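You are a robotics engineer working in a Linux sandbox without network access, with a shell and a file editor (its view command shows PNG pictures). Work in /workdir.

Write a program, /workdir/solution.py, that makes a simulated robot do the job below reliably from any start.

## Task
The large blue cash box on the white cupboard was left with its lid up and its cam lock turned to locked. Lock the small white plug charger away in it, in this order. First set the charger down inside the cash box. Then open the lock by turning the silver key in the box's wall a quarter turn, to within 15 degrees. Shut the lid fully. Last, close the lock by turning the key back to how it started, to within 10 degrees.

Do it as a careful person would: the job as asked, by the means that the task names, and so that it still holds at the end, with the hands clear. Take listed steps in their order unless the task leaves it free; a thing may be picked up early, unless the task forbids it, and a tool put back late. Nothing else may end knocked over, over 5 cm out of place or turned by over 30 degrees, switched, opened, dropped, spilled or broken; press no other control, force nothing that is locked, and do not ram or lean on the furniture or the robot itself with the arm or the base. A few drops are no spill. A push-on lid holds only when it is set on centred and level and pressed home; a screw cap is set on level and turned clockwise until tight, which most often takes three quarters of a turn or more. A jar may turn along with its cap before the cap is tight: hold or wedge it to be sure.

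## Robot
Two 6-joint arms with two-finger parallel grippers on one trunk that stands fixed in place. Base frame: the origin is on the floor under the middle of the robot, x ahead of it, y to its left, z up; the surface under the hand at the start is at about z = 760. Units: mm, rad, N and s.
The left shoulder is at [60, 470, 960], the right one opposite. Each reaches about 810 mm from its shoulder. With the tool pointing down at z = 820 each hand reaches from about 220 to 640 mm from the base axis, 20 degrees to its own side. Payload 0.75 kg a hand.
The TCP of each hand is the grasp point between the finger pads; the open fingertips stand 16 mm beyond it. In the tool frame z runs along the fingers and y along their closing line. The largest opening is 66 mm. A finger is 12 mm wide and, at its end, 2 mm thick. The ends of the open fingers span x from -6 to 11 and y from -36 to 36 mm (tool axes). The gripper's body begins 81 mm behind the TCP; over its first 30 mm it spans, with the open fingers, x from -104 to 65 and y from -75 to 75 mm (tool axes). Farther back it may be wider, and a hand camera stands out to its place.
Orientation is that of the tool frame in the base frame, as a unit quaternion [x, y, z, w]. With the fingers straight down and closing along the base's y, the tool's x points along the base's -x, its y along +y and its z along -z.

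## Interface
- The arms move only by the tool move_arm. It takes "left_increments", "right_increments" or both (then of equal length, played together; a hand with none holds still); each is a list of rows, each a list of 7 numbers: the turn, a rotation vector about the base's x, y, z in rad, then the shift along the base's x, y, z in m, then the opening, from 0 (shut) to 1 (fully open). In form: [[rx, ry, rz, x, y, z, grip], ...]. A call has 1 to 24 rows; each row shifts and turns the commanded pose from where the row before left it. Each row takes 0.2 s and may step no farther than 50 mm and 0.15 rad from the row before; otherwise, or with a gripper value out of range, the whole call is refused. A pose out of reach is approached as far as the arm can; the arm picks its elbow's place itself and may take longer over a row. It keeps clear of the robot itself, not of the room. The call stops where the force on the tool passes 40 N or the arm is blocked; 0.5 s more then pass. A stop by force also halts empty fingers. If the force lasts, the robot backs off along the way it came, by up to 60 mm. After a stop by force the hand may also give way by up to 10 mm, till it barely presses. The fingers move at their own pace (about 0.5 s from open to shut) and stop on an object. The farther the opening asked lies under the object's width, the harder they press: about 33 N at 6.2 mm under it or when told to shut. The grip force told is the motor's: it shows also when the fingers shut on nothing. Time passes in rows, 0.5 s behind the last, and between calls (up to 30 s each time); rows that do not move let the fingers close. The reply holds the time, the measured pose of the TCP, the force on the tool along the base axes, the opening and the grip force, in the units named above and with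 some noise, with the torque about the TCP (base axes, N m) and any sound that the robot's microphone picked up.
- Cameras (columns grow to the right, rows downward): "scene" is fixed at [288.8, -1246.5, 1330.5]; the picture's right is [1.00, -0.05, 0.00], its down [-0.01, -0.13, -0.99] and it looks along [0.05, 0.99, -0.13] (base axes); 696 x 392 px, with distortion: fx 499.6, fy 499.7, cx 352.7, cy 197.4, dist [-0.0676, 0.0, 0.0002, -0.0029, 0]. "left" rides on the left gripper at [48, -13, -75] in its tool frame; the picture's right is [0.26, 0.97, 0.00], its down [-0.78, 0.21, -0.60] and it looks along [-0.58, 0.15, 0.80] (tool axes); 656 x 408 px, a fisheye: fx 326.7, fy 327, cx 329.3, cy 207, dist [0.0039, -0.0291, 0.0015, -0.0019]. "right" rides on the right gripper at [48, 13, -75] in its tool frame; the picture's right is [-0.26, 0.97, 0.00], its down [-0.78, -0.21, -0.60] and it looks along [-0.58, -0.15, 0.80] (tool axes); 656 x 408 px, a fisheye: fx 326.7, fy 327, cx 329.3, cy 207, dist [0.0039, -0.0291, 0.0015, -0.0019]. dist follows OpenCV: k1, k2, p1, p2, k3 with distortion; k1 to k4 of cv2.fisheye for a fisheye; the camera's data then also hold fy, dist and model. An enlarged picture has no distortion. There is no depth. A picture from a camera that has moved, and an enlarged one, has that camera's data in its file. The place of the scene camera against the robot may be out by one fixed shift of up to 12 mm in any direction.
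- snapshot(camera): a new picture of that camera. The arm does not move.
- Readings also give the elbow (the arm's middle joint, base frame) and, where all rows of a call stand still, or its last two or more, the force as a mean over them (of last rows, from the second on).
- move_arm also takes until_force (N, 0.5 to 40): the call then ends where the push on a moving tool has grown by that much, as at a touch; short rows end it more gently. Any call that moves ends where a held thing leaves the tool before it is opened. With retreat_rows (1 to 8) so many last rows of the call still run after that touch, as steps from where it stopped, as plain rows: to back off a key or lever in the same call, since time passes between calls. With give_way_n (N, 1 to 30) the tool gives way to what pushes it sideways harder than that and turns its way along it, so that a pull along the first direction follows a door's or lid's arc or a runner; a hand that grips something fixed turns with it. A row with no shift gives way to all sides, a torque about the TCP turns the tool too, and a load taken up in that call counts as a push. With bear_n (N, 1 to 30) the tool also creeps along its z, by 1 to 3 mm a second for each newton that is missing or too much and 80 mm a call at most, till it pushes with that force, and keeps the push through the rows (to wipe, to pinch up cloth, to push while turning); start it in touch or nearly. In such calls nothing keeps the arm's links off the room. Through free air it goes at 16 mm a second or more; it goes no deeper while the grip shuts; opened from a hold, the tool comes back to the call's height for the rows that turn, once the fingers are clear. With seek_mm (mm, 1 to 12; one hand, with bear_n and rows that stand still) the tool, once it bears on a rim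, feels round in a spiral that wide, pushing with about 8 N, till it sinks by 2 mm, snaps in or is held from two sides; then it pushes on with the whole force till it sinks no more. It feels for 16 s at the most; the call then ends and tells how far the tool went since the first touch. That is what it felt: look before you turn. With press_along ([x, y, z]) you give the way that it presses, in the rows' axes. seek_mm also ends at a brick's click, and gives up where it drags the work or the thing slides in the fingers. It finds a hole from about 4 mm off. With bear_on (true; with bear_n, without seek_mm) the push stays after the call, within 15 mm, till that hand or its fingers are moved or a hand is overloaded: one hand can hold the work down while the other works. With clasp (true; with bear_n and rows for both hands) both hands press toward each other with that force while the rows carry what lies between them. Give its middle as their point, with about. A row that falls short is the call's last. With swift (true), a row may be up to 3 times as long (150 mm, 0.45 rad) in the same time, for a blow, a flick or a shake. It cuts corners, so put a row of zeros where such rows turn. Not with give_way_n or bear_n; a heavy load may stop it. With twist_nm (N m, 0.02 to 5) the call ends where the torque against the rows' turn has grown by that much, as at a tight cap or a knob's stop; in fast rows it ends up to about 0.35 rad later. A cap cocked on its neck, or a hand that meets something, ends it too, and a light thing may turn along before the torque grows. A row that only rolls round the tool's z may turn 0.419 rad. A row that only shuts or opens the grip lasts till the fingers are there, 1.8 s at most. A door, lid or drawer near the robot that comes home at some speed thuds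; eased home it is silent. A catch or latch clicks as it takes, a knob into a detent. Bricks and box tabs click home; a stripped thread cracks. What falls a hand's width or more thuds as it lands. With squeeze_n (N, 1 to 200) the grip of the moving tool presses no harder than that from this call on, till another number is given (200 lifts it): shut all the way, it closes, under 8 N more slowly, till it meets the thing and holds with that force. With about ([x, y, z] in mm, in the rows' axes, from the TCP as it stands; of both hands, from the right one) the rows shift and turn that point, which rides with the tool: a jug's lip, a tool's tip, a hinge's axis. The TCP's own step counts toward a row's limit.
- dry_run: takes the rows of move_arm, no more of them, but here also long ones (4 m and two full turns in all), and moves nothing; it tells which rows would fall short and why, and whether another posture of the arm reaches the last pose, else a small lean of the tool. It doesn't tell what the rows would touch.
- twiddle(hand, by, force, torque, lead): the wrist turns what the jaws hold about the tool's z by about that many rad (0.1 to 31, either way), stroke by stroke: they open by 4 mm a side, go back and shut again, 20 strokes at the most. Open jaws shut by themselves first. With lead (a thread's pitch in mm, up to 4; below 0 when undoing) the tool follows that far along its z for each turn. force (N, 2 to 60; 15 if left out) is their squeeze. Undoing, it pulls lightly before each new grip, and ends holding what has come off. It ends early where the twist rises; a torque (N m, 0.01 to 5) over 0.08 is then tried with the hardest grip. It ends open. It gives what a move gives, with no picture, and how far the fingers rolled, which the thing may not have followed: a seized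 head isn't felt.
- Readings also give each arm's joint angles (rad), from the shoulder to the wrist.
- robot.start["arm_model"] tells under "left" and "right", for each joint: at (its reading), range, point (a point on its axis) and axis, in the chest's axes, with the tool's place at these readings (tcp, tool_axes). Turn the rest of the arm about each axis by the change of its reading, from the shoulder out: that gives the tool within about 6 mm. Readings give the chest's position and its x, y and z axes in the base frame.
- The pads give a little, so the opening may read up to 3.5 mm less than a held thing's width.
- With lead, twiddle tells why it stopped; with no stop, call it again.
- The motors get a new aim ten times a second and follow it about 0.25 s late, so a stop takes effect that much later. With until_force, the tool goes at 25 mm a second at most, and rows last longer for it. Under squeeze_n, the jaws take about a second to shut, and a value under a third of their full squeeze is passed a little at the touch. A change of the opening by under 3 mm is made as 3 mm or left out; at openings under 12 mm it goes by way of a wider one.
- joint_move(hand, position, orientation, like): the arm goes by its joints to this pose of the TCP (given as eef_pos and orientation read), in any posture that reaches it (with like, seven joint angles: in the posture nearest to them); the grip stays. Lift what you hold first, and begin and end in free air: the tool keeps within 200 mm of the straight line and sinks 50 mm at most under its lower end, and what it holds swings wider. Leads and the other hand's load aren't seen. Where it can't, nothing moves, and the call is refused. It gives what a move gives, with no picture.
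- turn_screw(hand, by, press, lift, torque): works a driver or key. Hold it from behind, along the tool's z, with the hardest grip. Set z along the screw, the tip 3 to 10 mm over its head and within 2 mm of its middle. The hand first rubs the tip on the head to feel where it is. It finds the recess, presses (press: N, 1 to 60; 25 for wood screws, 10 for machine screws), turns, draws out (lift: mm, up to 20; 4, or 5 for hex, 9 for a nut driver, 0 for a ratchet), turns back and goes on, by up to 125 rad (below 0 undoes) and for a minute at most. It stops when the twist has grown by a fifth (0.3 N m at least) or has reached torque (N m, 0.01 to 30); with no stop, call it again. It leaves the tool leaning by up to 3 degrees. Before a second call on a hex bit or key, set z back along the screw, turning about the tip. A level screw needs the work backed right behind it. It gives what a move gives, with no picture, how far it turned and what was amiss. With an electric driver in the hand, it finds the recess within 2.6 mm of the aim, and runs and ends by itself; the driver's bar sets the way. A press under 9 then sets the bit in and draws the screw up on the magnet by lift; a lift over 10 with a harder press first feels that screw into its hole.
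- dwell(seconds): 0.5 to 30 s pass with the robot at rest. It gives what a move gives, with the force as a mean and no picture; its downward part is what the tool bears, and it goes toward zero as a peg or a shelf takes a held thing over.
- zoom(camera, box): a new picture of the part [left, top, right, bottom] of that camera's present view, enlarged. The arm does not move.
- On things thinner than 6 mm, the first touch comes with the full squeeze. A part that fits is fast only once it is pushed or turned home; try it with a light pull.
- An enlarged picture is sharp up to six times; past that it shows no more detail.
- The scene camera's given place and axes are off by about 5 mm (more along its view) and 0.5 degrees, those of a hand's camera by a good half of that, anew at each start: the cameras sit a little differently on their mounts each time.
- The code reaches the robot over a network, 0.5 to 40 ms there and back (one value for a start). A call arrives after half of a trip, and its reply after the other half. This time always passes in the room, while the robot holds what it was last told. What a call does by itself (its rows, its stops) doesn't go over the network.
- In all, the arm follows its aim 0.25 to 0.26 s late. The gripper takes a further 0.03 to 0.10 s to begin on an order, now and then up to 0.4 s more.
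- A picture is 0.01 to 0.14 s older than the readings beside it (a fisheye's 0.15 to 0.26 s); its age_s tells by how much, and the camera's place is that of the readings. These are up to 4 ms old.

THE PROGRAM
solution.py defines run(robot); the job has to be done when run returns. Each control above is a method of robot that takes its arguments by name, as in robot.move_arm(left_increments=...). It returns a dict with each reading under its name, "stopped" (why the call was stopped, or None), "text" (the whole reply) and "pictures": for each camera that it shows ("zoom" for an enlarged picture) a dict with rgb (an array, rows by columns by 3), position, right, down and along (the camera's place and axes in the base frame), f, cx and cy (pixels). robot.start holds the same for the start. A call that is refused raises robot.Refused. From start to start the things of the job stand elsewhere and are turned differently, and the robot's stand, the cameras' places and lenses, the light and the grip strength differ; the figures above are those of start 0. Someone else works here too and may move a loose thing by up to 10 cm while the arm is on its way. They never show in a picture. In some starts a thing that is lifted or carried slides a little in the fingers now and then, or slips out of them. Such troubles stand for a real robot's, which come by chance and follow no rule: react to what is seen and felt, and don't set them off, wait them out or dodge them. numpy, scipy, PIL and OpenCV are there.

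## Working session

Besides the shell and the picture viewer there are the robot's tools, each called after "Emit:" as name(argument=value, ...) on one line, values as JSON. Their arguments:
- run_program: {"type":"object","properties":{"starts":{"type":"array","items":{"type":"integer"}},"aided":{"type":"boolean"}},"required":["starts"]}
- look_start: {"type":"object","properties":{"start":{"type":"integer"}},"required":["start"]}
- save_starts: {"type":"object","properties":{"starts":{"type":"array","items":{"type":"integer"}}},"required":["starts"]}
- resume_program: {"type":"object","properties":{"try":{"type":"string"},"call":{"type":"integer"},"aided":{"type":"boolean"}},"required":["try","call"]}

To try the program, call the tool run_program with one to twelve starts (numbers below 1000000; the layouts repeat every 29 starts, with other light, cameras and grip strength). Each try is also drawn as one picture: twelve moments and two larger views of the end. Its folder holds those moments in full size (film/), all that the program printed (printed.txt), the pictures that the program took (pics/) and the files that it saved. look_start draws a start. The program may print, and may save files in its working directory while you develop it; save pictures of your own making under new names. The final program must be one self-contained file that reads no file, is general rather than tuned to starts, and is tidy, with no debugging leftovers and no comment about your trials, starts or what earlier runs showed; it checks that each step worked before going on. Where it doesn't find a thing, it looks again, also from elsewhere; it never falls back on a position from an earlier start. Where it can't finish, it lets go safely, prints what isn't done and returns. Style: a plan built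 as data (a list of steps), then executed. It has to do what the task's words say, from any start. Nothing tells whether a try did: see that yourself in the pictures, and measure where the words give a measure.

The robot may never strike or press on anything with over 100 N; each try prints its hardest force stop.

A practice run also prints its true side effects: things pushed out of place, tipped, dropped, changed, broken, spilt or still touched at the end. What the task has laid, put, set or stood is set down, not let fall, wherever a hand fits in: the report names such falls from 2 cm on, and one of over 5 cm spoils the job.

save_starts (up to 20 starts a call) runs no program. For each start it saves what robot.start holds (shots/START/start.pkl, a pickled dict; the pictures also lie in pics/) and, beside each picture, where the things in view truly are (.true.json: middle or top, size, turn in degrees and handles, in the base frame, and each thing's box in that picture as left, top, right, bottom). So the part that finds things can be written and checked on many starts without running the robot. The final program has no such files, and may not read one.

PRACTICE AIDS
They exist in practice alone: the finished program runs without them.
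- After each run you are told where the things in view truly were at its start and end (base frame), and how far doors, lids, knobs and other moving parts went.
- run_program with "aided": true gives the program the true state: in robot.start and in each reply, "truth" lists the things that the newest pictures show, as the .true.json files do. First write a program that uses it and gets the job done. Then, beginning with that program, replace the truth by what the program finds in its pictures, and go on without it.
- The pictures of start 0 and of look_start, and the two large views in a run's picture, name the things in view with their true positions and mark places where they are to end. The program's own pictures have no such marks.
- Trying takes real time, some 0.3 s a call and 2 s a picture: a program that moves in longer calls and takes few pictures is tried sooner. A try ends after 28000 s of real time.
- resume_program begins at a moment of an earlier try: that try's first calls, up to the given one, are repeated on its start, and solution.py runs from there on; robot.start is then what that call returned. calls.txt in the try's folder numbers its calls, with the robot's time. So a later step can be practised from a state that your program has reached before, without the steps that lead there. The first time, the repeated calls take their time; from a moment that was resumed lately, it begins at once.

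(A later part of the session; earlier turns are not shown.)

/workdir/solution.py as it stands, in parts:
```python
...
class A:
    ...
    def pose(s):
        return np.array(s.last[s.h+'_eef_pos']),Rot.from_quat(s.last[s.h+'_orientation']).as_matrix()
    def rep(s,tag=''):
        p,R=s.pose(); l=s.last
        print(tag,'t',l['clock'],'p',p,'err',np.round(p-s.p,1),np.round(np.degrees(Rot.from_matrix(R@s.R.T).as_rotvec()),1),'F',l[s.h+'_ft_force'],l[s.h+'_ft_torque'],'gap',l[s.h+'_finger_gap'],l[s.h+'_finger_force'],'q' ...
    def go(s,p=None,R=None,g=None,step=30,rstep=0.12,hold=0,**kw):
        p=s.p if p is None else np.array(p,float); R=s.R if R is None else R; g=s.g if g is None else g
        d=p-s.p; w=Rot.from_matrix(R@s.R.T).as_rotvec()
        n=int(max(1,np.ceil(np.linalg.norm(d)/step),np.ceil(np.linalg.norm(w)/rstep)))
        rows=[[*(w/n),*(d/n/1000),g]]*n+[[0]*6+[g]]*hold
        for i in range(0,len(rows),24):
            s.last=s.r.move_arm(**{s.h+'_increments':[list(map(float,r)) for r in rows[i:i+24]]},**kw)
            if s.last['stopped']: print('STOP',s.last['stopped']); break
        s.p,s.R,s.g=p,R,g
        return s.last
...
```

```bash
cd /workdir; mkdir -p src; cat > dev/kin0.py <<'E'
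import numpy as np, cv2, pickle, time
from scipy.spatial.transform import Rotation as Rot
def unit(v):
    v=np.asarray(v,float); return v/np.linalg.norm(v,axis=-1,keepdims=True)
def rv(v): return Rot.from_rotvec(v).as_matrix()
def frame(z,y):
    z=unit(z); y=np.asarray(y,float); y=unit(y-z*np.dot(y,z)); return np.column_stack([np.cross(y,z),y,z])
def rax(i,a):
    a=np.asarray(a,float); M=np.zeros(a.shape+(3,3)); j,k=(i+1)%3,(i+2)%3
    M[...,i,i]=1; M[...,j,j]=M[...,k,k]=np.cos(a); M[...,k,j]=np.sin(a); M[...,j,k]=-np.sin(a); return M
TOOL=np.array([[0,0,1.],[0,1,0],[-1,0,0]])
class Kin:
    def __init__(s,hand):
        s.S=np.array([60,470 if hand=='left' else -470,960.]); s.sign=np.array([-1,1,1,-1,1,-1.]) if hand=='left' else np.ones(6); s.h=hand
        s.U=np.array([60,0,300.]); s.F=300.; s.T=199.9
    def read(s,r): return np.array(r[s.h+'_joint angles'])[[0,1,3,4,5,6]]*s.sign
    def chain(s,q):
        q=np.asarray(q,float)
        R0=rax(2,q[...,0]); R1=R0@rax(1,q[...,1]); E=s.S+R1@s.U
        R2=R1@rax(1,q[...,2]-np.pi/2); W=E+R2[...,0]*s.F
        R3=R2@rax(0,q[...,3]); R4=R3@rax(1,q[...,4]); R5=R4@rax(0,q[...,5])
        P=W+R5[...,0]*s.T
        axes=np.stack([R0[...,2],R1[...,1],R1[...,1],R2[...,0],R3[...,1],R5[...,0]],-2)
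        pts=np.stack([s.S+0*E,s.S+0*E,E,W,W,W],-2)
        return P,R5@TOOL,axes,pts
    def fk(s,q): return s.chain(q)[:2]
    def jac(s,q):
        P,R,a,p=s.chain(q); return np.vstack([np.cross(a,P-p).T,a.T])
    def ik(s,P,R):
        W=P-R[...,2]*s.T-s.S; r=np.hypot(W[...,0],W[...,1]); d=np.hypot(r,W[...,2]); u=np.linalg.norm(s.U); o=np.arctan2(s.U[0],s.U[2])
        q0=np.arctan2(W[...,1],W[...,0])
        with np.errstate(invalid='ignore'):
            a=np.arccos((u*u+d*d-s.F**2)/(2*u*d)); b=np.arccos((d*d-u*u-s.F**2)/(2*u*s.F))
        q1=np.pi/2-np.arctan2(W[...,2],r)-a-o; q2=b+o
        M=np.swapaxes(rax(2,q0)@rax(1,q1+q2-np.pi/2),-1,-2)@R@TOOL.T
        q4=np.arccos(np.clip(M[...,0,0],-1,1)); q3=np.arctan2(M[...,1,0],-M[...,2,0]); q5=np.arctan2(M[...,0,1],M[...,0,2])
        return np.stack([q0,q1,q2,q3,q4,q5],-1)
def truth(rep,name):
    for t in rep.get('truth',[]) or []:
        if t['name']==name: return t
class JA:
    def __init__(s,robot,hand):
        s.r=robot; s.h=hand; s.k=Kin(hand); s.last=robot.start; s.aim=s.k.read(s.last); s.g=1.; s.log=[]
    def go(s,q,g=None,hold=0,speed=1.,**kw):
        g=s.g if g is None else g
        t=np.linspace(0,1,41)[:,None]; P,R=s.k.fk(s.aim+t*(q-s.aim))
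        n=int(max(1,np.ceil(np.linalg.norm(np.diff(P,axis=0),axis=1).max()*40/(30*speed)),np.ceil(np.abs(q-s.aim).max()/(.12*speed)),np.ceil(Rot.from_matrix(R[1:]@np.swapaxes(R[:-1],1,2)).magnitude().max()*40/(.12*speed))))
        t=np.linspace(0,1,n+1)[:,None]; P,R=s.k.fk(s.aim+t*(q-s.aim))
        rows=np.hstack([Rot.from_matrix(R[1:]@np.swapaxes(R[:-1],1,2)).as_rotvec(),np.diff(P,axis=0)/1000,np.full((n,1),g)]).tolist()+[[0]*6+[g]]*hold
        for i in range(0,len(rows),24):
            s.last=s.r.move_arm(**{s.h+'_increments':rows[i:i+24]},**kw)
            if s.last['stopped']: print('STOP',s.last['stopped']); break
        s.aim=np.array(q); s.g=g
        s.log.append((s.aim.copy(),s.k.read(s.last),np.array(s.last[s.h+'_ft_force']),np.array(s.last[s.h+'_ft_torque']),s.last['clock'],np.array(s.last[s.h+'_eef_pos'])))
        return s.last
E
cat dev/kin0.py - > solution.py <<'E'
def run(robot):
    L=JA(robot,'left'); rng=np.random.default_rng(0)
    L.go(L.k.ik(np.array([330,300,1200.]),frame([0,0,-1],[0,1,0])))
    for P,z in (([380,230,1080],[1,-.3,-.5]),([460,-20,1060],[.2,-.2,-1])):
        q0=L.k.ik(np.array(P,float),frame(z,[0,1,0])); 
        L.go(q0+[0,-.1,-.1,0,0,0]); L.go(q0)
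        for sg in (1,-1,-1,1):
            for i in range(7): L.go(L.aim+sg*.005)
        for i in range(25):
            L.go(q0+rng.normal(size=6)*rng.choice([.01,.03]),hold=rng.choice([0,2]))
        L.go(q0+[0,-.1,-.1,0,0,0])
    pickle.dump(L.log,open('log.pkl','wb'))
E
```

```text
(no output)
```

Emit:
run_program(starts=[11,24], aided=true)

```text
start 11: the program crashed; ended at 55 s after 57 calls; force stops 0; side effects: none; picture: runs/008_start11/film.png
truly, at the start (base frame, mm): plug charger middle [513.0, -110.0, 907.0], turned 67.0 degrees; cash box top [533.0, 180.0, 898.0], turned -91.0 degrees; cash box key middle [426.0, 182.0, 948.0], turned to -0.0 degrees (shut 0.0, open 90.0); cash box lid middle [610.0, 178.0, 1060.0], turned to 85.0 degrees (shut 0.0, open 105.0); cash box middle [524.0, 180.0, 930.0], turned -91.0 degrees
truly, at the end (base frame, mm): plug charger middle [513.0, -110.0, 907.0], turned 67.0 degrees; cash box top [533.0, 180.0, 898.0], turned -91.0 degrees; cash box key middle [426.0, 182.0, 948.0], turned to -0.0 degrees (shut 0.0, open 90.0); cash box lid middle [610.0, 178.0, 1060.0], turned to 85.0 degrees (shut 0.0, open 105.0); cash box middle [524.0, 180.0, 930.0], turned -91.0 degrees
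truly, parts that move: cash box key turns from 0 (shut) to 90 (open) degrees: -0 at the start, -0 to -0 on the way, -0 at the end; cash box lid turns from 0 (shut) to 105 (open) degrees: 85 at the start, 85 to 85 on the way, 85 at the end
  r = _umath_linalg.det(a, signature=signature)
Traceback (most recent call last):
  File "solution.py", line 61, in run
    L.go(q0+[0,-.1,-.1,0,0,0]); L.go(q0)
    ~~~~^^^^^^^^^^^^^^^^^^^^^^
  File "solution.py", line 47, in go
    n=int(max(1,np.ceil(np.linalg.norm(np.diff(P,axis=0),axis=1).max()*40/(30*speed)),np.ceil(np.abs(q-s.aim).max()/(.12*speed)),np.ceil(Rot.from_matrix(R[1:]@np.swapaxes(R[:-1],1,2)).magnitude().max()*40/(.12*speed))))
                                                                                                                                         ~~~~~~~~~~~~~~~^^^^^^^^^^^^^^^^^^^^^^^^^^^^^^^
  File "scipy/spatial/transform/_rotation.pyx", line 1159, in scipy.spatial.transform._rotation.Rotation.from_matrix
numpy.linalg.LinAlgError: SVD did not converge

start 24: the program crashed; ended at 53 s after 57 calls; force stops 0; side effects: none; picture: runs/008_start24/film.png
truly, at the start (base frame, mm): plug charger middle [434.0, -13.0, 907.0], turned -104.0 degrees; cash box key middle [411.0, 180.0, 948.0], turned to 0.0 degrees (shut 0.0, open 90.0); cash box lid middle [595.0, 180.0, 1060.0], turned to 85.0 degrees (shut 0.0, open 105.0); cash box middle [509.0, 180.0, 930.0], turned -90.0 degrees
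truly, at the end (base frame, mm): plug charger middle [434.0, -13.0, 907.0], turned -104.0 degrees; cash box key middle [411.0, 180.0, 948.0], turned to 0.0 degrees (shut 0.0, open 90.0); cash box lid middle [595.0, 180.0, 1060.0], turned to 85.0 degrees (shut 0.0, open 105.0); cash box middle [509.0, 180.0, 930.0], turned -90.0 degrees
truly, parts that move: cash box key turns from 0 (shut) to 90 (open) degrees: 0 at the start, 0 to 0 on the way, 0 at the end; cash box lid turns from 0 (shut) to 105 (open) degrees: 85 at the start, 85 to 85 on the way, 85 at the end
  r = _umath_linalg.det(a, signature=signature)
Traceback (most recent call last):
  File "solution.py", line 61, in run
    L.go(q0+[0,-.1,-.1,0,0,0]); L.go(q0)
    ~~~~^^^^^^^^^^^^^^^^^^^^^^
  File "solution.py", line 47, in go
    n=int(max(1,np.ceil(np.linalg.norm(np.diff(P,axis=0),axis=1).max()*40/(30*speed)),np.ceil(np.abs(q-s.aim).max()/(.12*speed)),np.ceil(Rot.from_matrix(R[1:]@np.swapaxes(R[:-1],1,2)).magnitude().max()*40/(.12*speed))))
                                                                                                                                         ~~~~~~~~~~~~~~~^^^^^^^^^^^^^^^^^^^^^^^^^^^^^^^
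  File "scipy/spatial/transform/_rotation.pyx", line 1159, in scipy.spatial.transform._rotation.Rotation.from_matrix
numpy.linalg.LinAlgError: SVD did not converge
```

```bash
cd /workdir; sed -i 's/\[460,-20,1060\],\[.2,-.2,-1\]/[440,0,1040],[.4,-.4,-1]/' solution.py; python3 -c "
exec(open('dev/kin0.py').read())
k=Kin('left'); print(k.ik(np.array([440,0,1040.]),frame([.4,-.4,-1],[0,1,0])))"
```

```text
[-0.91134453  0.55066463  0.92085954  0.06752639  1.15950026 -0.85300612]
```

Emit:
run_program(starts=[11,24], aided=true)

```text
start 11: the program ran to its end; ended at 109 s after 113 calls; force stops 0; side effects: none; picture: runs/009_start11/film.png
truly, at the start (base frame, mm): plug charger middle [513.0, -110.0, 907.0], turned 67.0 degrees; cash box top [533.0, 180.0, 898.0], turned -91.0 degrees; cash box key middle [426.0, 182.0, 948.0], turned to -0.0 degrees (shut 0.0, open 90.0); cash box lid middle [610.0, 178.0, 1060.0], turned to 85.0 degrees (shut 0.0, open 105.0); cash box middle [524.0, 180.0, 930.0], turned -91.0 degrees
truly, at the end (base frame, mm): plug charger middle [513.0, -110.0, 907.0], turned 67.0 degrees; cash box top [533.0, 180.0, 898.0], turned -91.0 degrees; cash box key middle [426.0, 182.0, 948.0], turned to -0.0 degrees (shut 0.0, open 90.0); cash box lid middle [610.0, 178.0, 1060.0], turned to 85.0 degrees (shut 0.0, open 105.0); cash box middle [524.0, 180.0, 930.0], turned -91.0 degrees; marker pen middle [613.0, -122.0, 904.0], turned 180.0 degrees; marker cap middle [613.0, -175.0, 904.0], turned -180.0 degrees; pen middle [672.0, -140.0, 900.0], turned -70.0 degrees; order book middle [832.0, -15.0, 901.0], turned -87.0 degrees
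truly, parts that move: cash box key turns from 0 (shut) to 90 (open) degrees: -0 at the start, -0 to -0 on the way, -0 at the end; cash box lid turns from 0 (shut) to 105 (open) degrees: 85 at the start, 85 to 85 on the way, 85 at the end

start 24: the program ran to its end; ended at 105 s after 113 calls; force stops 0; side effects: none; picture: runs/009_start24/film.png
truly, at the start (base frame, mm): plug charger middle [434.0, -13.0, 907.0], turned -104.0 degrees; cash box key middle [411.0, 180.0, 948.0], turned to 0.0 degrees (shut 0.0, open 90.0); cash box lid middle [595.0, 180.0, 1060.0], turned to 85.0 degrees (shut 0.0, open 105.0); cash box middle [509.0, 180.0, 930.0], turned -90.0 degrees
truly, at the end (base frame, mm): plug charger middle [434.0, -13.0, 907.0], turned -104.0 degrees; cash box key middle [411.0, 180.0, 948.0], turned to 0.0 degrees (shut 0.0, open 90.0); cash box lid middle [595.0, 180.0, 1060.0], turned to 85.0 degrees (shut 0.0, open 105.0); marker pen middle [563.0, -122.0, 904.0], turned 180.0 degrees; cash box middle [509.0, 180.0, 930.0], turned -90.0 degrees; marker cap middle [563.0, -175.0, 904.0], turned -180.0 degrees; pen middle [622.0, -140.0, 900.0], turned -70.0 degrees; order book middle [782.0, -15.0, 901.0], turned -87.0 degrees
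truly, parts that move: cash box key turns from 0 (shut) to 90 (open) degrees: 0 at the start, 0 to 0 on the way, 0 at the end; cash box lid turns from 0 (shut) to 105 (open) degrees: 85 at the start, 85 to 85 on the way, 85 at the end
```

```bash
cd /workdir; python3 -c "import matplotlib" ; cat > dev/plotj.py <<'E'
import pickle,sys,numpy as np,cv2
exec(open('dev/kin0.py').read())
k=Kin('left')
cols=[]
for f in sys.argv[1:]:
    log=pickle.load(open(f,'rb'))
    aim=np.array([l[0] for l in log]); q=np.array([l[1] for l in log])
    print('fk err',np.abs(k.fk(q)[0]-np.array([l[5] for l in log])).mean(0))
    tau=np.array([k.jac(l[1]).T@np.r_[l[2]/1000,l[3]] for l in log])
    im=np.full((6*170,760,3),255,'u1')
    for j in range(6):
        e=(q-aim)[:,j]*1000; d=np.r_[0,np.diff(aim[:,j])]; y0=j*170+85
        for v in (-20,-10,0,10,20): cv2.line(im,(0,y0-v*3),(760,y0-v*3),(200,200,200) if v else (0,0,0),1)
        for i in range(len(e)):
            cv2.circle(im,(10+i*6,int(y0-e[i]*3)),3,(0,0,255) if d[i]>0 else (255,0,0),-1)
            cv2.circle(im,(10+i*6,int(y0-tau[i,j]*(8 if j<3 else 60))),1,(0,150,0),-1)
        print(j,'tau vs e',np.round(np.polyfit(e[2:57]/1000,tau[2:57,j],1),2),np.round(np.corrcoef(e[2:57],tau[2:57,j])[0,1],2),np.round(np.polyfit(e[58:]/1000,tau[58:,j],1),2))
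    cols.append(im)
cv2.imwrite('dev/p.png',np.hstack(cols))
E
python3 dev/plotj.py runs/009_start11/log.pkl runs/009_start24/log.pkl
```

```text
fk err [0.38171023 0.38723317 0.38297513]
0 tau vs e [47.68  0.46] 0.33 [68.71  0.45]
1 tau vs e [150.61  -0.68] 0.87 [50.39 -0.44]
2 tau vs e [370.95  -2.46] 0.92 [320.2   -4.24]
3 tau vs e [ 1.08 -0.1 ] 0.01 [10.52 -0.15]
4 tau vs e [52.55 -0.61] 0.36 [100.29   0.71]
5 tau vs e [2.32 0.02] 0.24 [2.78 0.03]
fk err [0.33149883 0.42428517 0.39708917]
0 tau vs e [49.53  0.4 ] 0.28 [81.49  0.52]
1 tau vs e [144.07  -0.74] 0.89 [73.21 -0.93]
2 tau vs e [362.24  -1.97] 0.89 [125.35  -1.43]
3 tau vs e [18.96 -0.32] 0.22 [20.56 -0.24]
4 tau vs e [63.42 -0.61] 0.51 [74.15  0.47]
5 tau vs e [3.11 0.04] 0.25 [3.23 0.02]Traceback (most recent call last):
  File "<string>", line 1, in <module>
    import matplotlib
ModuleNotFoundError: No module named 'matplotlib'
```

View /workdir/dev/p.png

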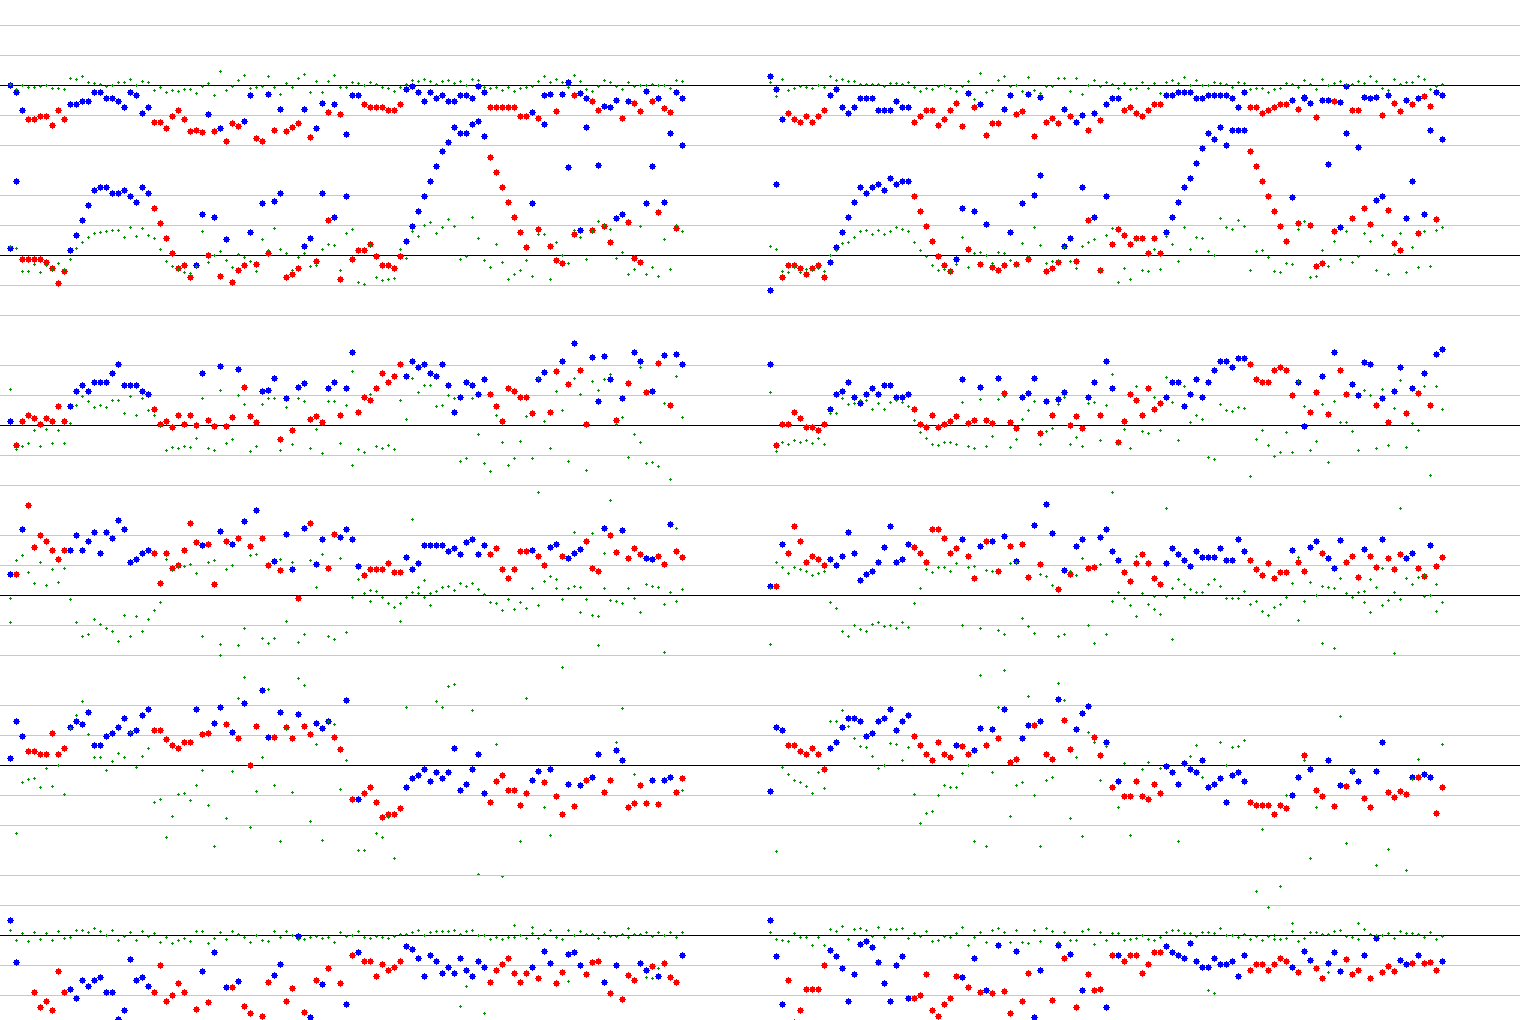

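```bash
cd /workdir; cat > dev/tips.py <<'E'
import pickle,numpy as np,cv2
exec(open('dev/kin0.py').read())
tiles=[]
for s in range(24):
    d=pickle.load(open(f'shots/{s}/start.pkl','rb')); p=d['pictures']['left']
    R=Rot.from_quat(d['left_orientation']).as_matrix()
    if s<8: print(s,np.round(R.T@(p['position']-d['left_eef_pos']),1),np.round(R.T@p['along'],3),np.round(R.T@p['right'],3),p['f'],p['fy'],p['cx'],p['cy'],p['dist'])
    im=p['rgb'][...,::-1]; im=(255*(im/255.)**.6).astype('u1')
    t=np.hstack([im[105:175,185:255],im[155:225,395:465]]); t=cv2.resize(t,None,fx=2,fy=2)
    for k in (70,210): cv2.line(t,(k,0),(k,140),(0,0,255),1)
    cv2.line(t,(0,50),(280,50),(0,0,255),1)
    tiles.append(t)
cv2.imwrite('dev/p.png',np.vstack([np.hstack(tiles[i:i+4]) for i in range(0,24,4)]))
def onplane(s,u,v,z):
    p=pickle.load(open(f'shots/{s}/start.pkl','rb'))['pictures']['scene']
    K=np.array([[p['f'],0,p['cx']],[0,p['fy'],p['cy']],[0,0,1]]); x,y=cv2.undistortPoints(np.array([[[u,v]]],float),K,p['dist']).ravel()
    r=p['along']+x*p['right']+y*p['down']; return np.round(p['position']+r*(z-p['position'][2])/r[2])
print('wall',onplane(9,499,150,0),onplane(9,508,210,0),'cupb',onplane(9,262,226,895),onplane(9,515,215,895),onplane(9,543,390,895))
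print('17',onplane(17,342,302,895),onplane(17,531,232,895),onplane(17,393,221,895),onplane(17,530,330,895))
print('7',onplane(7,323,327,895),onplane(7,552,247,895))
E
python3 dev/tips.py
```

```text
0 [ 47.4 -12.2 -74.6] [-0.577  0.153  0.802] [0.256 0.967 0.   ] 326.7 327.0 329.3 207.0 [ 0.0039 -0.0291  0.0015 -0.0019]
1 [ 48.7 -12.  -74.5] [-0.578  0.152  0.802] [0.256 0.967 0.001] 326.7 327.0 329.3 207.0 [ 0.0039 -0.0291  0.0015 -0.0019]
2 [ 49.2 -12.7 -74.6] [-0.579  0.152  0.801] [0.255 0.967 0.001] 326.7 327.0 329.3 207.0 [ 0.0039 -0.0291  0.0015 -0.0019]
3 [ 49.2 -13.1 -75. ] [-0.577  0.151  0.803] [0.255 0.967 0.002] 326.7 327.0 329.3 207.0 [ 0.0039 -0.0291  0.0015 -0.0019]
4 [ 48.7 -11.7 -75. ] [-0.575  0.153  0.804] [0.257 0.966 0.   ] 326.7 327.0 329.3 207.0 [ 0.0039 -0.0291  0.0015 -0.0019]
5 [ 47.6 -13.4 -74.8] [-0.578  0.153  0.802] [ 0.256  0.967 -0.   ] 326.7 327.0 329.3 207.0 [ 0.0039 -0.0291  0.0015 -0.0019]
6 [ 47.6 -13.  -74.8] [-0.577  0.154  0.802] [ 0.257  0.966 -0.001] 326.7 327.0 329.3 207.0 [ 0.0039 -0.0291  0.0015 -0.0019]
7 [ 47.8 -11.9 -74.7] [-0.577  0.152  0.803] [0.257 0.966 0.001] 326.7 327.0 329.3 207.0 [ 0.0039 -0.0291  0.0015 -0.0019]
wall [-129.  676.    0.] [162. 670.   0.] cupb [ 473. -244.  895.] [477. 372. 895.] [881. 370. 895.]
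17 [ 435. -272.  895.] [997. 398. 895.] [451. 333. 895.] [ 986. -247.  895.]
7 [ 366. -201.  895.] [935. 425. 895.]
```

View /workdir/dev/p.png

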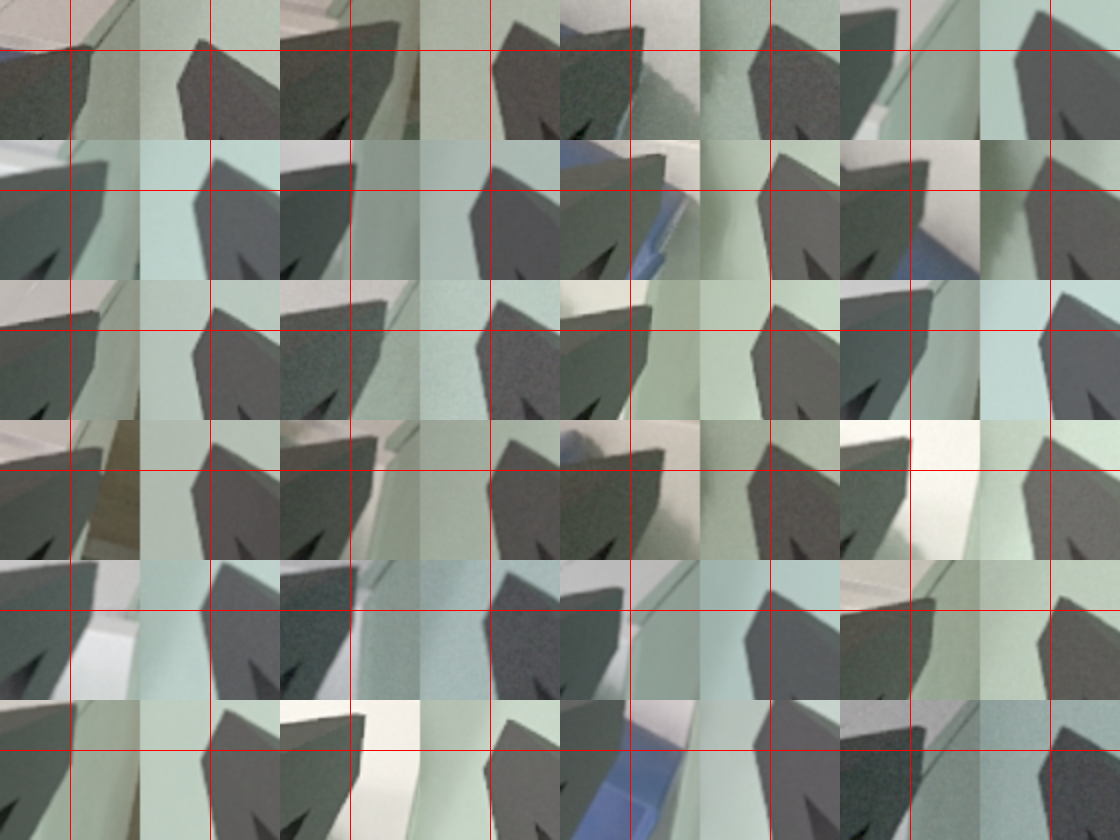

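```bash
cd /workdir; cat > dev/plan0.py <<'E'
def hand_spheres(gap,side):
    out=[]; z=14.5
    Z=[-70,-50,-35,-12,0,8,16]
    while z>-70:
        x0,x1,y0,y1=[np.interp(z,Z,v) for v in ([-20,-27,-22,-14,-10,-7,-4],[22,29,22,16,12,10,7],[6,4,3,1,.5,0,0],[26,26,23,14,9,5,2])]
        r=max(1.5,(y1-y0)/2)
        for x in np.linspace(x0+r,x1-r,3): 
            for s in (-1,1): out.append([x,s*(gap/2+(y0+y1)/2),z,r])
        z-=1.5*r
    nf=len(out)
    out+=[[x,y,-93,12.5] for x in (-9,10) for y in np.linspace(-63,63,7)]
    out+=[[x,y,z,1] for x in (-19,21) for y in (-74,74) for z in (-82,-105)]
    out+=[[-5,0,-118,29],[0,0,-150,30],[0,0,-185,32],[0,0,-200,32],[-85,0,-118,27],[-50,0,-120,17],[54,-13*side,-77,15],[33,-13*side,-84,10]]
    return np.array(out),nf
def sdbox(p,lo,hi):
    d=np.maximum(np.array(lo)-p,p-np.array(hi)); return np.linalg.norm(np.maximum(d,0),axis=-1)+np.minimum(d.max(-1),0)
class W0:
    def __init__(s,start):
        T={}
        k=truth(start,'cash box key'); l=truth(start,'cash box lid')
        X=unit(np.array(l['pivot'][:2]+[0])-np.array(k['pivot'][:2]+[0])); s.R=np.column_stack([X,np.cross([0,0,1],X),[0,0,1]])
        s.o=np.array(k['pivot'])+90*X-[0,0,50]; s.lid=np.radians(85); c=truth(start,'plug charger'); s.ch=np.array(c['centre'])
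    def pt(s,p): return s.o+s.R@np.array(p,float)
    def clear(s,k,q,gap=66):
        P,R,a,pts=k.chain(q); S,nf=hand_spheres(gap,1 if k.h=='left' else -1)
        C=P[:,None]+S[:,:3]@np.swapaxes(R,1,2); t=np.linspace(0,1,8)[:,None]
        C=np.concatenate([C,pts[:,2,None]+t*(pts[:,3]-pts[:,2])[:,None],k.S+(.4+.6*t)*(pts[:,2]-k.S)[:,None]],1); r=np.r_[S[:,3],[32]*16]
        B=(C-s.o)@s.R
        d=np.minimum(B[...,2],sdbox(B,[-90,-125,0],[90,125,70]))
        d=np.minimum(d,sdbox(B,[-123,-12,38],[-90,12,62]))
        d=np.minimum(d,sdbox((B-[91,0,72])@rax(1,s.lid),[-186,-125,-2],[0,125,4]))
        d=np.minimum(d,640-C[...,1]); d=np.minimum(d,np.linalg.norm(C-s.ch,axis=-1)-30)
        d[:,:-16]=np.minimum(d[:,:-16],np.linalg.norm(C[:,:-16]-k.S,axis=-1)-110)
        return (d-r).min(1)
    def route(s,k,qa,qb,gap,rng):
        t=np.linspace(0,1,30)[:,None]
        m=min(30,s.clear(k,np.array([qa,qb]),gap).min()-4)
        ok=lambda a,b: s.clear(k,a+t*(b-a),gap).min()>m
        if ok(qa,qb): return [qb]
        for i in range(400):
            v=qa+rng.random()*(qb-qa)+rng.normal(size=6)*.1*(1+i/50)-np.array([0,.2,.1,0,0,0])
            if valid(v) and ok(qa,v) and ok(v,qb): return [v,qb]
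LO=np.array([-3,-1.7,.35,-2.95,.25,-2.95]); HI=np.array([3,1.15,2.9,2.95,2.1,2.95])
def valid(q): return ((q>LO)&(q<HI)).all(-1)
E
cat dev/kin0.py dev/plan0.py - > solution.py <<'E'
def run(robot):
    robot.start['truth']=robot.snapshot(camera='scene')['truth']+robot.start['truth']
    w=W0(robot.start); rng=np.random.default_rng(int(w.o[0])); data=[]
    def visit(A,q,g,tag):
        r=w.route(A.k,A.aim,q,66,rng)
        if r is None: return
        for v in r: A.go(v,g=g,speed=1.2,hold=2*(v is q))
        s=robot.snapshot(camera=A.k.h)
        data.append(dict(tag=tag,hand=A.k.h,q=A.k.read(A.last),aim=A.aim,gap=A.last[A.k.h+'_finger_gap'],pic=s['pictures'][A.k.h],truth=s['truth'],p=A.last[A.k.h+'_eef_pos'],o=A.last[A.k.h+'_orientation']))
    def sample(A,target,dist,zf,m,n=3000):
        z=unit(zf(n)); y=unit(np.cross(z,rng.normal(size=(n,3)))); R=np.stack([np.cross(y,z),y,z],-1)
        P=target-z*rng.uniform(*dist,size=(n,1)); q=A.k.ik(P,R); q=q[valid(q)]
        if len(q): q=q[w.clear(A.k,q)>m]
        return q
    L=JA(robot,'left'); Rr=JA(robot,'right')
    dn=lambda n: rng.normal(size=(n,3))*.45+[0,0,-1]
    for i in range(4):
        q=sample(L,w.pt([-30,0,50]),(100,200),dn,40)
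        if len(q): visit(L,q[0],i%2,'box')
    for i in range(2):
        q=sample(L,w.ch,(70,200),dn,35)
        if len(q): visit(L,q[0],1,'ch')
    for A in (L,Rr):
        for i in range(6):
            q=sample(A,w.pt([-111,0,50]),(50,110),lambda n: (rng.normal(size=(n,3))*.25+[1,0,-.5])@w.R.T,22)
            if len(q): visit(A,q[0],.4,'key')
            if A is Rr and i==2: break
        if A is L: visit(L,L.k.read(robot.start),1,'home')
    for i in range(4):
        q=sample(Rr,w.ch,(50,200),dn,35)
        if len(q): visit(Rr,q[0],1,'ch')
    pickle.dump(dict(data=data,o=w.o,R=w.R,start={k:v for k,v in robot.start.items()}),open('data.pkl','wb'))
    print(len(data))
E
```

```text
(no output)
```

Emit:
run_program(starts=[0,2,9,13,17,25], aided=true)

```text
start 0: the program ran to its end; ended at 109 s after 51 calls; force stops 0; side effects: none; picture: runs/010_start0/film.png
truly, at the start (base frame, mm): plug charger middle [504.0, 48.0, 907.0], turned -38.0 degrees; cash box key middle [411.0, 225.0, 948.0], turned to 0.0 degrees (shut 0.0, open 90.0); cash box lid middle [595.0, 231.0, 1060.0], turned to 85.0 degrees (shut 0.0, open 105.0); cash box middle [509.0, 228.0, 930.0], turned -88.0 degrees
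truly, at the end (base frame, mm): plug charger middle [517.0, -32.0, 907.0], turned -29.0 degrees; cash box top [518.0, 228.0, 898.0], turned -88.0 degrees; cash box key middle [411.0, 225.0, 948.0], turned to 0.0 degrees (shut 0.0, open 90.0); cash box lid middle [595.0, 231.0, 1060.0], turned to 85.0 degrees (shut 0.0, open 105.0); marker pen middle [613.0, -122.0, 904.0], turned 180.0 degrees; marker cap middle [613.0, -175.0, 904.0], turned -180.0 degrees; pen middle [672.0, -140.0, 900.0], turned -70.0 degrees; cash box middle [509.0, 228.0, 930.0], turned -88.0 degrees; order book middle [832.0, -15.0, 901.0], turned -87.0 degrees
truly, parts that move: cash box key turns from 0 (shut) to 90 (open) degrees: 0 at the start, 0 to 0 on the way, 0 at the end; cash box lid turns from 0 (shut) to 105 (open) degrees: 85 at the start, 85 to 85 on the way, 85 at the end; packing cupboard door turns from 0 (shut) to 108 (open) degrees: 0 at the start, 0 to 0 on the way, 0 at the end
20

start 2: the program ran to its end; ended at 89 s after 49 calls; force stops 0; side effects: none; picture: runs/010_start2/film.png
truly, at the start (base frame, mm): plug charger middle [446.0, -79.0, 907.0], turned -64.0 degrees; cash box key middle [498.0, 163.0, 948.0], turned to 0.0 degrees (shut 0.0, open 90.0); cash box lid middle [544.0, 341.0, 1060.0], turned to 85.0 degrees (shut 0.0, open 105.0); cash box middle [523.0, 258.0, 930.0], turned -15.0 degrees
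truly, at the end (base frame, mm): plug charger middle [446.0, -79.0, 907.0], turned -64.0 degrees; cash box key middle [498.0, 163.0, 948.0], turned to 0.0 degrees (shut 0.0, open 90.0); cash box lid middle [544.0, 341.0, 1060.0], turned to 85.0 degrees (shut 0.0, open 105.0); marker cap middle [563.0, -125.0, 904.0], turned -180.0 degrees; marker pen middle [563.0, -72.0, 904.0], turned 180.0 degrees; pen middle [622.0, -90.0, 900.0], turned -70.0 degrees; rubber stamp middle [610.0, -350.0, 796.0], turned -82.0 degrees; cash box middle [523.0, 258.0, 930.0], turned -15.0 degrees; ink pad lid middle [583.0, -460.0, 805.0], turned to 110.0 degrees (shut 0.0, open 115.0); ink pad middle [529.0, -460.0, 767.0], turned -90.0 degrees; order book middle [782.0, 35.0, 901.0], turned -87.0 degrees
truly, parts that move: cash box key turns from 0 (shut) to 90 (open) degrees: 0 at the start, 0 to 0 on the way, 0 at the end; cash box lid turns from 0 (shut) to 105 (open) degrees: 85 at the start, 85 to 85 on the way, 85 at the end; ink pad lid turns from 0 (shut) to 115 (open) degrees: 110 at the start, 110 to 110 on the way, 110 at the end
20

start 9: the program ran to its end; ended at 91 s after 44 calls; force stops 0; side effects: none; picture: runs/010_start9/film.png
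truly, at the start (base frame, mm): plug charger middle [511.0, -166.0, 907.0], turned 12.0 degrees; cash box key middle [571.0, 295.0, 948.0], turned to 0.0 degrees (shut 0.0, open 90.0); cash box lid middle [644.0, 126.0, 1060.0], turned to 85.0 degrees (shut 0.0, open 105.0)
truly, at the end (base frame, mm): plug charger middle [511.0, -166.0, 907.0], turned 12.0 degrees; cash box key middle [571.0, 295.0, 948.0], turned to 0.0 degrees (shut 0.0, open 90.0); cash box lid middle [644.0, 126.0, 1060.0], turned to 85.0 degrees (shut 0.0, open 105.0); marker cap middle [663.0, -175.0, 904.0], turned -180.0 degrees; marker pen middle [663.0, -122.0, 904.0], turned 180.0 degrees; pen middle [722.0, -140.0, 900.0], turned -70.0 degrees; cash box middle [609.0, 205.0, 930.0], turned -157.0 degrees; rubber stamp middle [710.0, -400.0, 796.0], turned -82.0 degrees
truly, parts that move: cash box key turns from 0 (shut) to 90 (open) degrees: 0 at the start, 0 to 0 on the way, 0 at the end; cash box lid turns from 0 (shut) to 105 (open) degrees: 85 at the start, 85 to 85 on the way, 85 at the end; ink pad lid turns from 0 (shut) to 115 (open) degrees: 110 at the start, 110 to 110 on the way, 110 at the end
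17

start 13: the program ran to its end; ended at 91 s after 44 calls; force stops 0; side effects: none; picture: runs/010_start13/film.png
truly, at the start (base frame, mm): plug charger middle [553.0, -134.0, 907.0], turned -179.0 degrees; cash box top [545.0, 207.0, 898.0], turned -169.0 degrees; cash box key middle [526.0, 312.0, 948.0], turned to 0.0 degrees (shut 0.0, open 90.0); cash box lid middle [560.0, 131.0, 1060.0], turned to 85.0 degrees (shut 0.0, open 105.0); cash box middle [544.0, 216.0, 930.0], turned -169.0 degrees
truly, at the end (base frame, mm): plug charger middle [553.0, -134.0, 907.0], turned -179.0 degrees; cash box top [545.0, 207.0, 898.0], turned -169.0 degrees; cash box key middle [526.0, 312.0, 948.0], turned to 0.0 degrees (shut 0.0, open 90.0); cash box lid middle [560.0, 131.0, 1060.0], turned to 85.0 degrees (shut 0.0, open 105.0); marker cap middle [613.0, -175.0, 904.0], turned -180.0 degrees; marker pen middle [613.0, -122.0, 904.0], turned 180.0 degrees; pen middle [672.0, -140.0, 900.0], turned -70.0 degrees; rubber stamp middle [660.0, -400.0, 796.0], turned -82.0 degrees; order book middle [832.0, -15.0, 901.0], turned -87.0 degrees; pen pot middle [902.0, -150.0, 944.0], turned -90.0 degrees; cash box middle [544.0, 216.0, 930.0], turned -169.0 degrees; ink pad lid middle [633.0, -510.0, 805.0], turned to 110.0 degrees (shut 0.0, open 115.0); ink pad middle [579.0, -510.0, 767.0], turned -90.0 degrees
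truly, parts that move: cash box key turns from 0 (shut) to 90 (open) degrees: 0 at the start, 0 to 0 on the way, 0 at the end; cash box lid turns from 0 (shut) to 105 (open) degrees: 85 at the start, 85 to 85 on the way, 85 at the end; ink pad lid turns from 0 (shut) to 115 (open) degrees: 110 at the start, 110 to 110 on the way, 110 at the end
17

start 17: the program ran to its end; ended at 92 s after 47 calls; force stops 0; side effects: none; picture: runs/010_start17/film.png
truly, at the start (base frame, mm): plug charger middle [488.0, -132.0, 907.0], turned 96.0 degrees; cash box key middle [461.0, 180.0, 948.0], turned to 0.0 degrees (shut 0.0, open 90.0); cash box lid middle [645.0, 180.0, 1060.0], turned to 85.0 degrees (shut 0.0, open 105.0)
truly, at the end (base frame, mm): plug charger middle [488.0, -132.0, 907.0], turned 96.0 degrees; cash box key middle [461.0, 180.0, 948.0], turned to 0.0 degrees (shut 0.0, open 90.0); cash box lid middle [645.0, 180.0, 1060.0], turned to 85.0 degrees (shut 0.0, open 105.0); marker cap middle [613.0, -175.0, 904.0], turned -180.0 degrees; marker pen middle [613.0, -122.0, 904.0], turned 180.0 degrees; pen middle [672.0, -140.0, 900.0], turned -70.0 degrees; rubber stamp middle [660.0, -400.0, 796.0], turned -82.0 degrees; cash box middle [559.0, 180.0, 930.0], turned -90.0 degrees; ink pad middle [579.0, -510.0, 767.0], turned -90.0 degrees; ink pad lid middle [633.0, -510.0, 805.0], turned to 110.0 degrees (shut 0.0, open 115.0)
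truly, parts that move: cash box key turns from 0 (shut) to 90 (open) degrees: 0 at the start, 0 to 0 on the way, 0 at the end; cash box lid turns from 0 (shut) to 105 (open) degrees: 85 at the start, 85 to 85 on the way, 85 at the end; packing cupboard door turns from 0 (shut) to 108 (open) degrees: 0 at the start, 0 to 0 on the way, 0 at the end; ink pad lid turns from 0 (shut) to 115 (open) degrees: 110 at the start, 110 to 110 on the way, 110 at the end
20

start 25: the program ran to its end; ended at 106 s after 51 calls; force stops 0; side effects: none; picture: runs/010_start25/film.png
truly, at the start (base frame, mm): plug charger middle [418.0, -146.0, 907.0], turned 138.0 degrees; cash box top [504.0, 239.0, 898.0], turned -26.0 degrees; cash box key middle [457.0, 143.0, 948.0], turned to 0.0 degrees (shut 0.0, open 90.0); cash box lid middle [537.0, 308.0, 1060.0], turned to 85.0 degrees (shut 0.0, open 105.0); cash box middle [499.0, 231.0, 930.0], turned -26.0 degrees
truly, at the end (base frame, mm): plug charger middle [418.0, -146.0, 907.0], turned 138.0 degrees; cash box top [504.0, 239.0, 898.0], turned -26.0 degrees; cash box key middle [457.0, 143.0, 948.0], turned to 0.0 degrees (shut 0.0, open 90.0); cash box lid middle [537.0, 308.0, 1060.0], turned to 85.0 degrees (shut 0.0, open 105.0); marker cap middle [563.0, -175.0, 904.0], turned -180.0 degrees; marker pen middle [563.0, -122.0, 904.0], turned 180.0 degrees; pen middle [622.0, -140.0, 900.0], turned -70.0 degrees; cash box middle [499.0, 231.0, 930.0], turned -26.0 degrees; rubber stamp middle [610.0, -400.0, 796.0], turned -82.0 degrees
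truly, parts that move: cash box key turns from 0 (shut) to 90 (open) degrees: 0 at the start, 0 to 0 on the way, 0 at the end; cash box lid turns from 0 (shut) to 105 (open) degrees: 85 at the start, 85 to 85 on the way, 85 at the end; packing cupboard door turns from 0 (shut) to 108 (open) degrees: 0 at the start, 0 to 0 on the way, 0 at the end; ink pad lid turns from 0 (shut) to 115 (open) degrees: 110 at the start, 110 to 110 on the way, 110 at the end
20
```

```bash
cd /workdir; cat > dev/sheet.py <<'E'
import sys,pickle,numpy as np,cv2
def sheet(ims,name='dev/p.png',cols=3,scale=.75):
    ims=[cv2.resize(i,None,fx=scale,fy=scale,interpolation=cv2.INTER_AREA) for i in ims]
    H=max(i.shape[0] for i in ims); W=max(i.shape[1] for i in ims)
    ims=[cv2.copyMakeBorder(i,0,H-i.shape[0],0,W-i.shape[1],0) for i in ims]
    while len(ims)%cols: ims.append(np.zeros_like(ims[0]))
    cv2.imwrite(name,np.vstack([np.hstack(ims[i:i+cols]) for i in range(0,len(ims),cols)])[...,::-1])
if __name__=='__main__':
    D=pickle.load(open(sys.argv[1],'rb'))
    sheet([d['pic']['rgb'] for d in D['data']],cols=4,scale=.55)
E
python3 dev/sheet.py runs/010_start2/data.pkl
```

```text
(no output)
```

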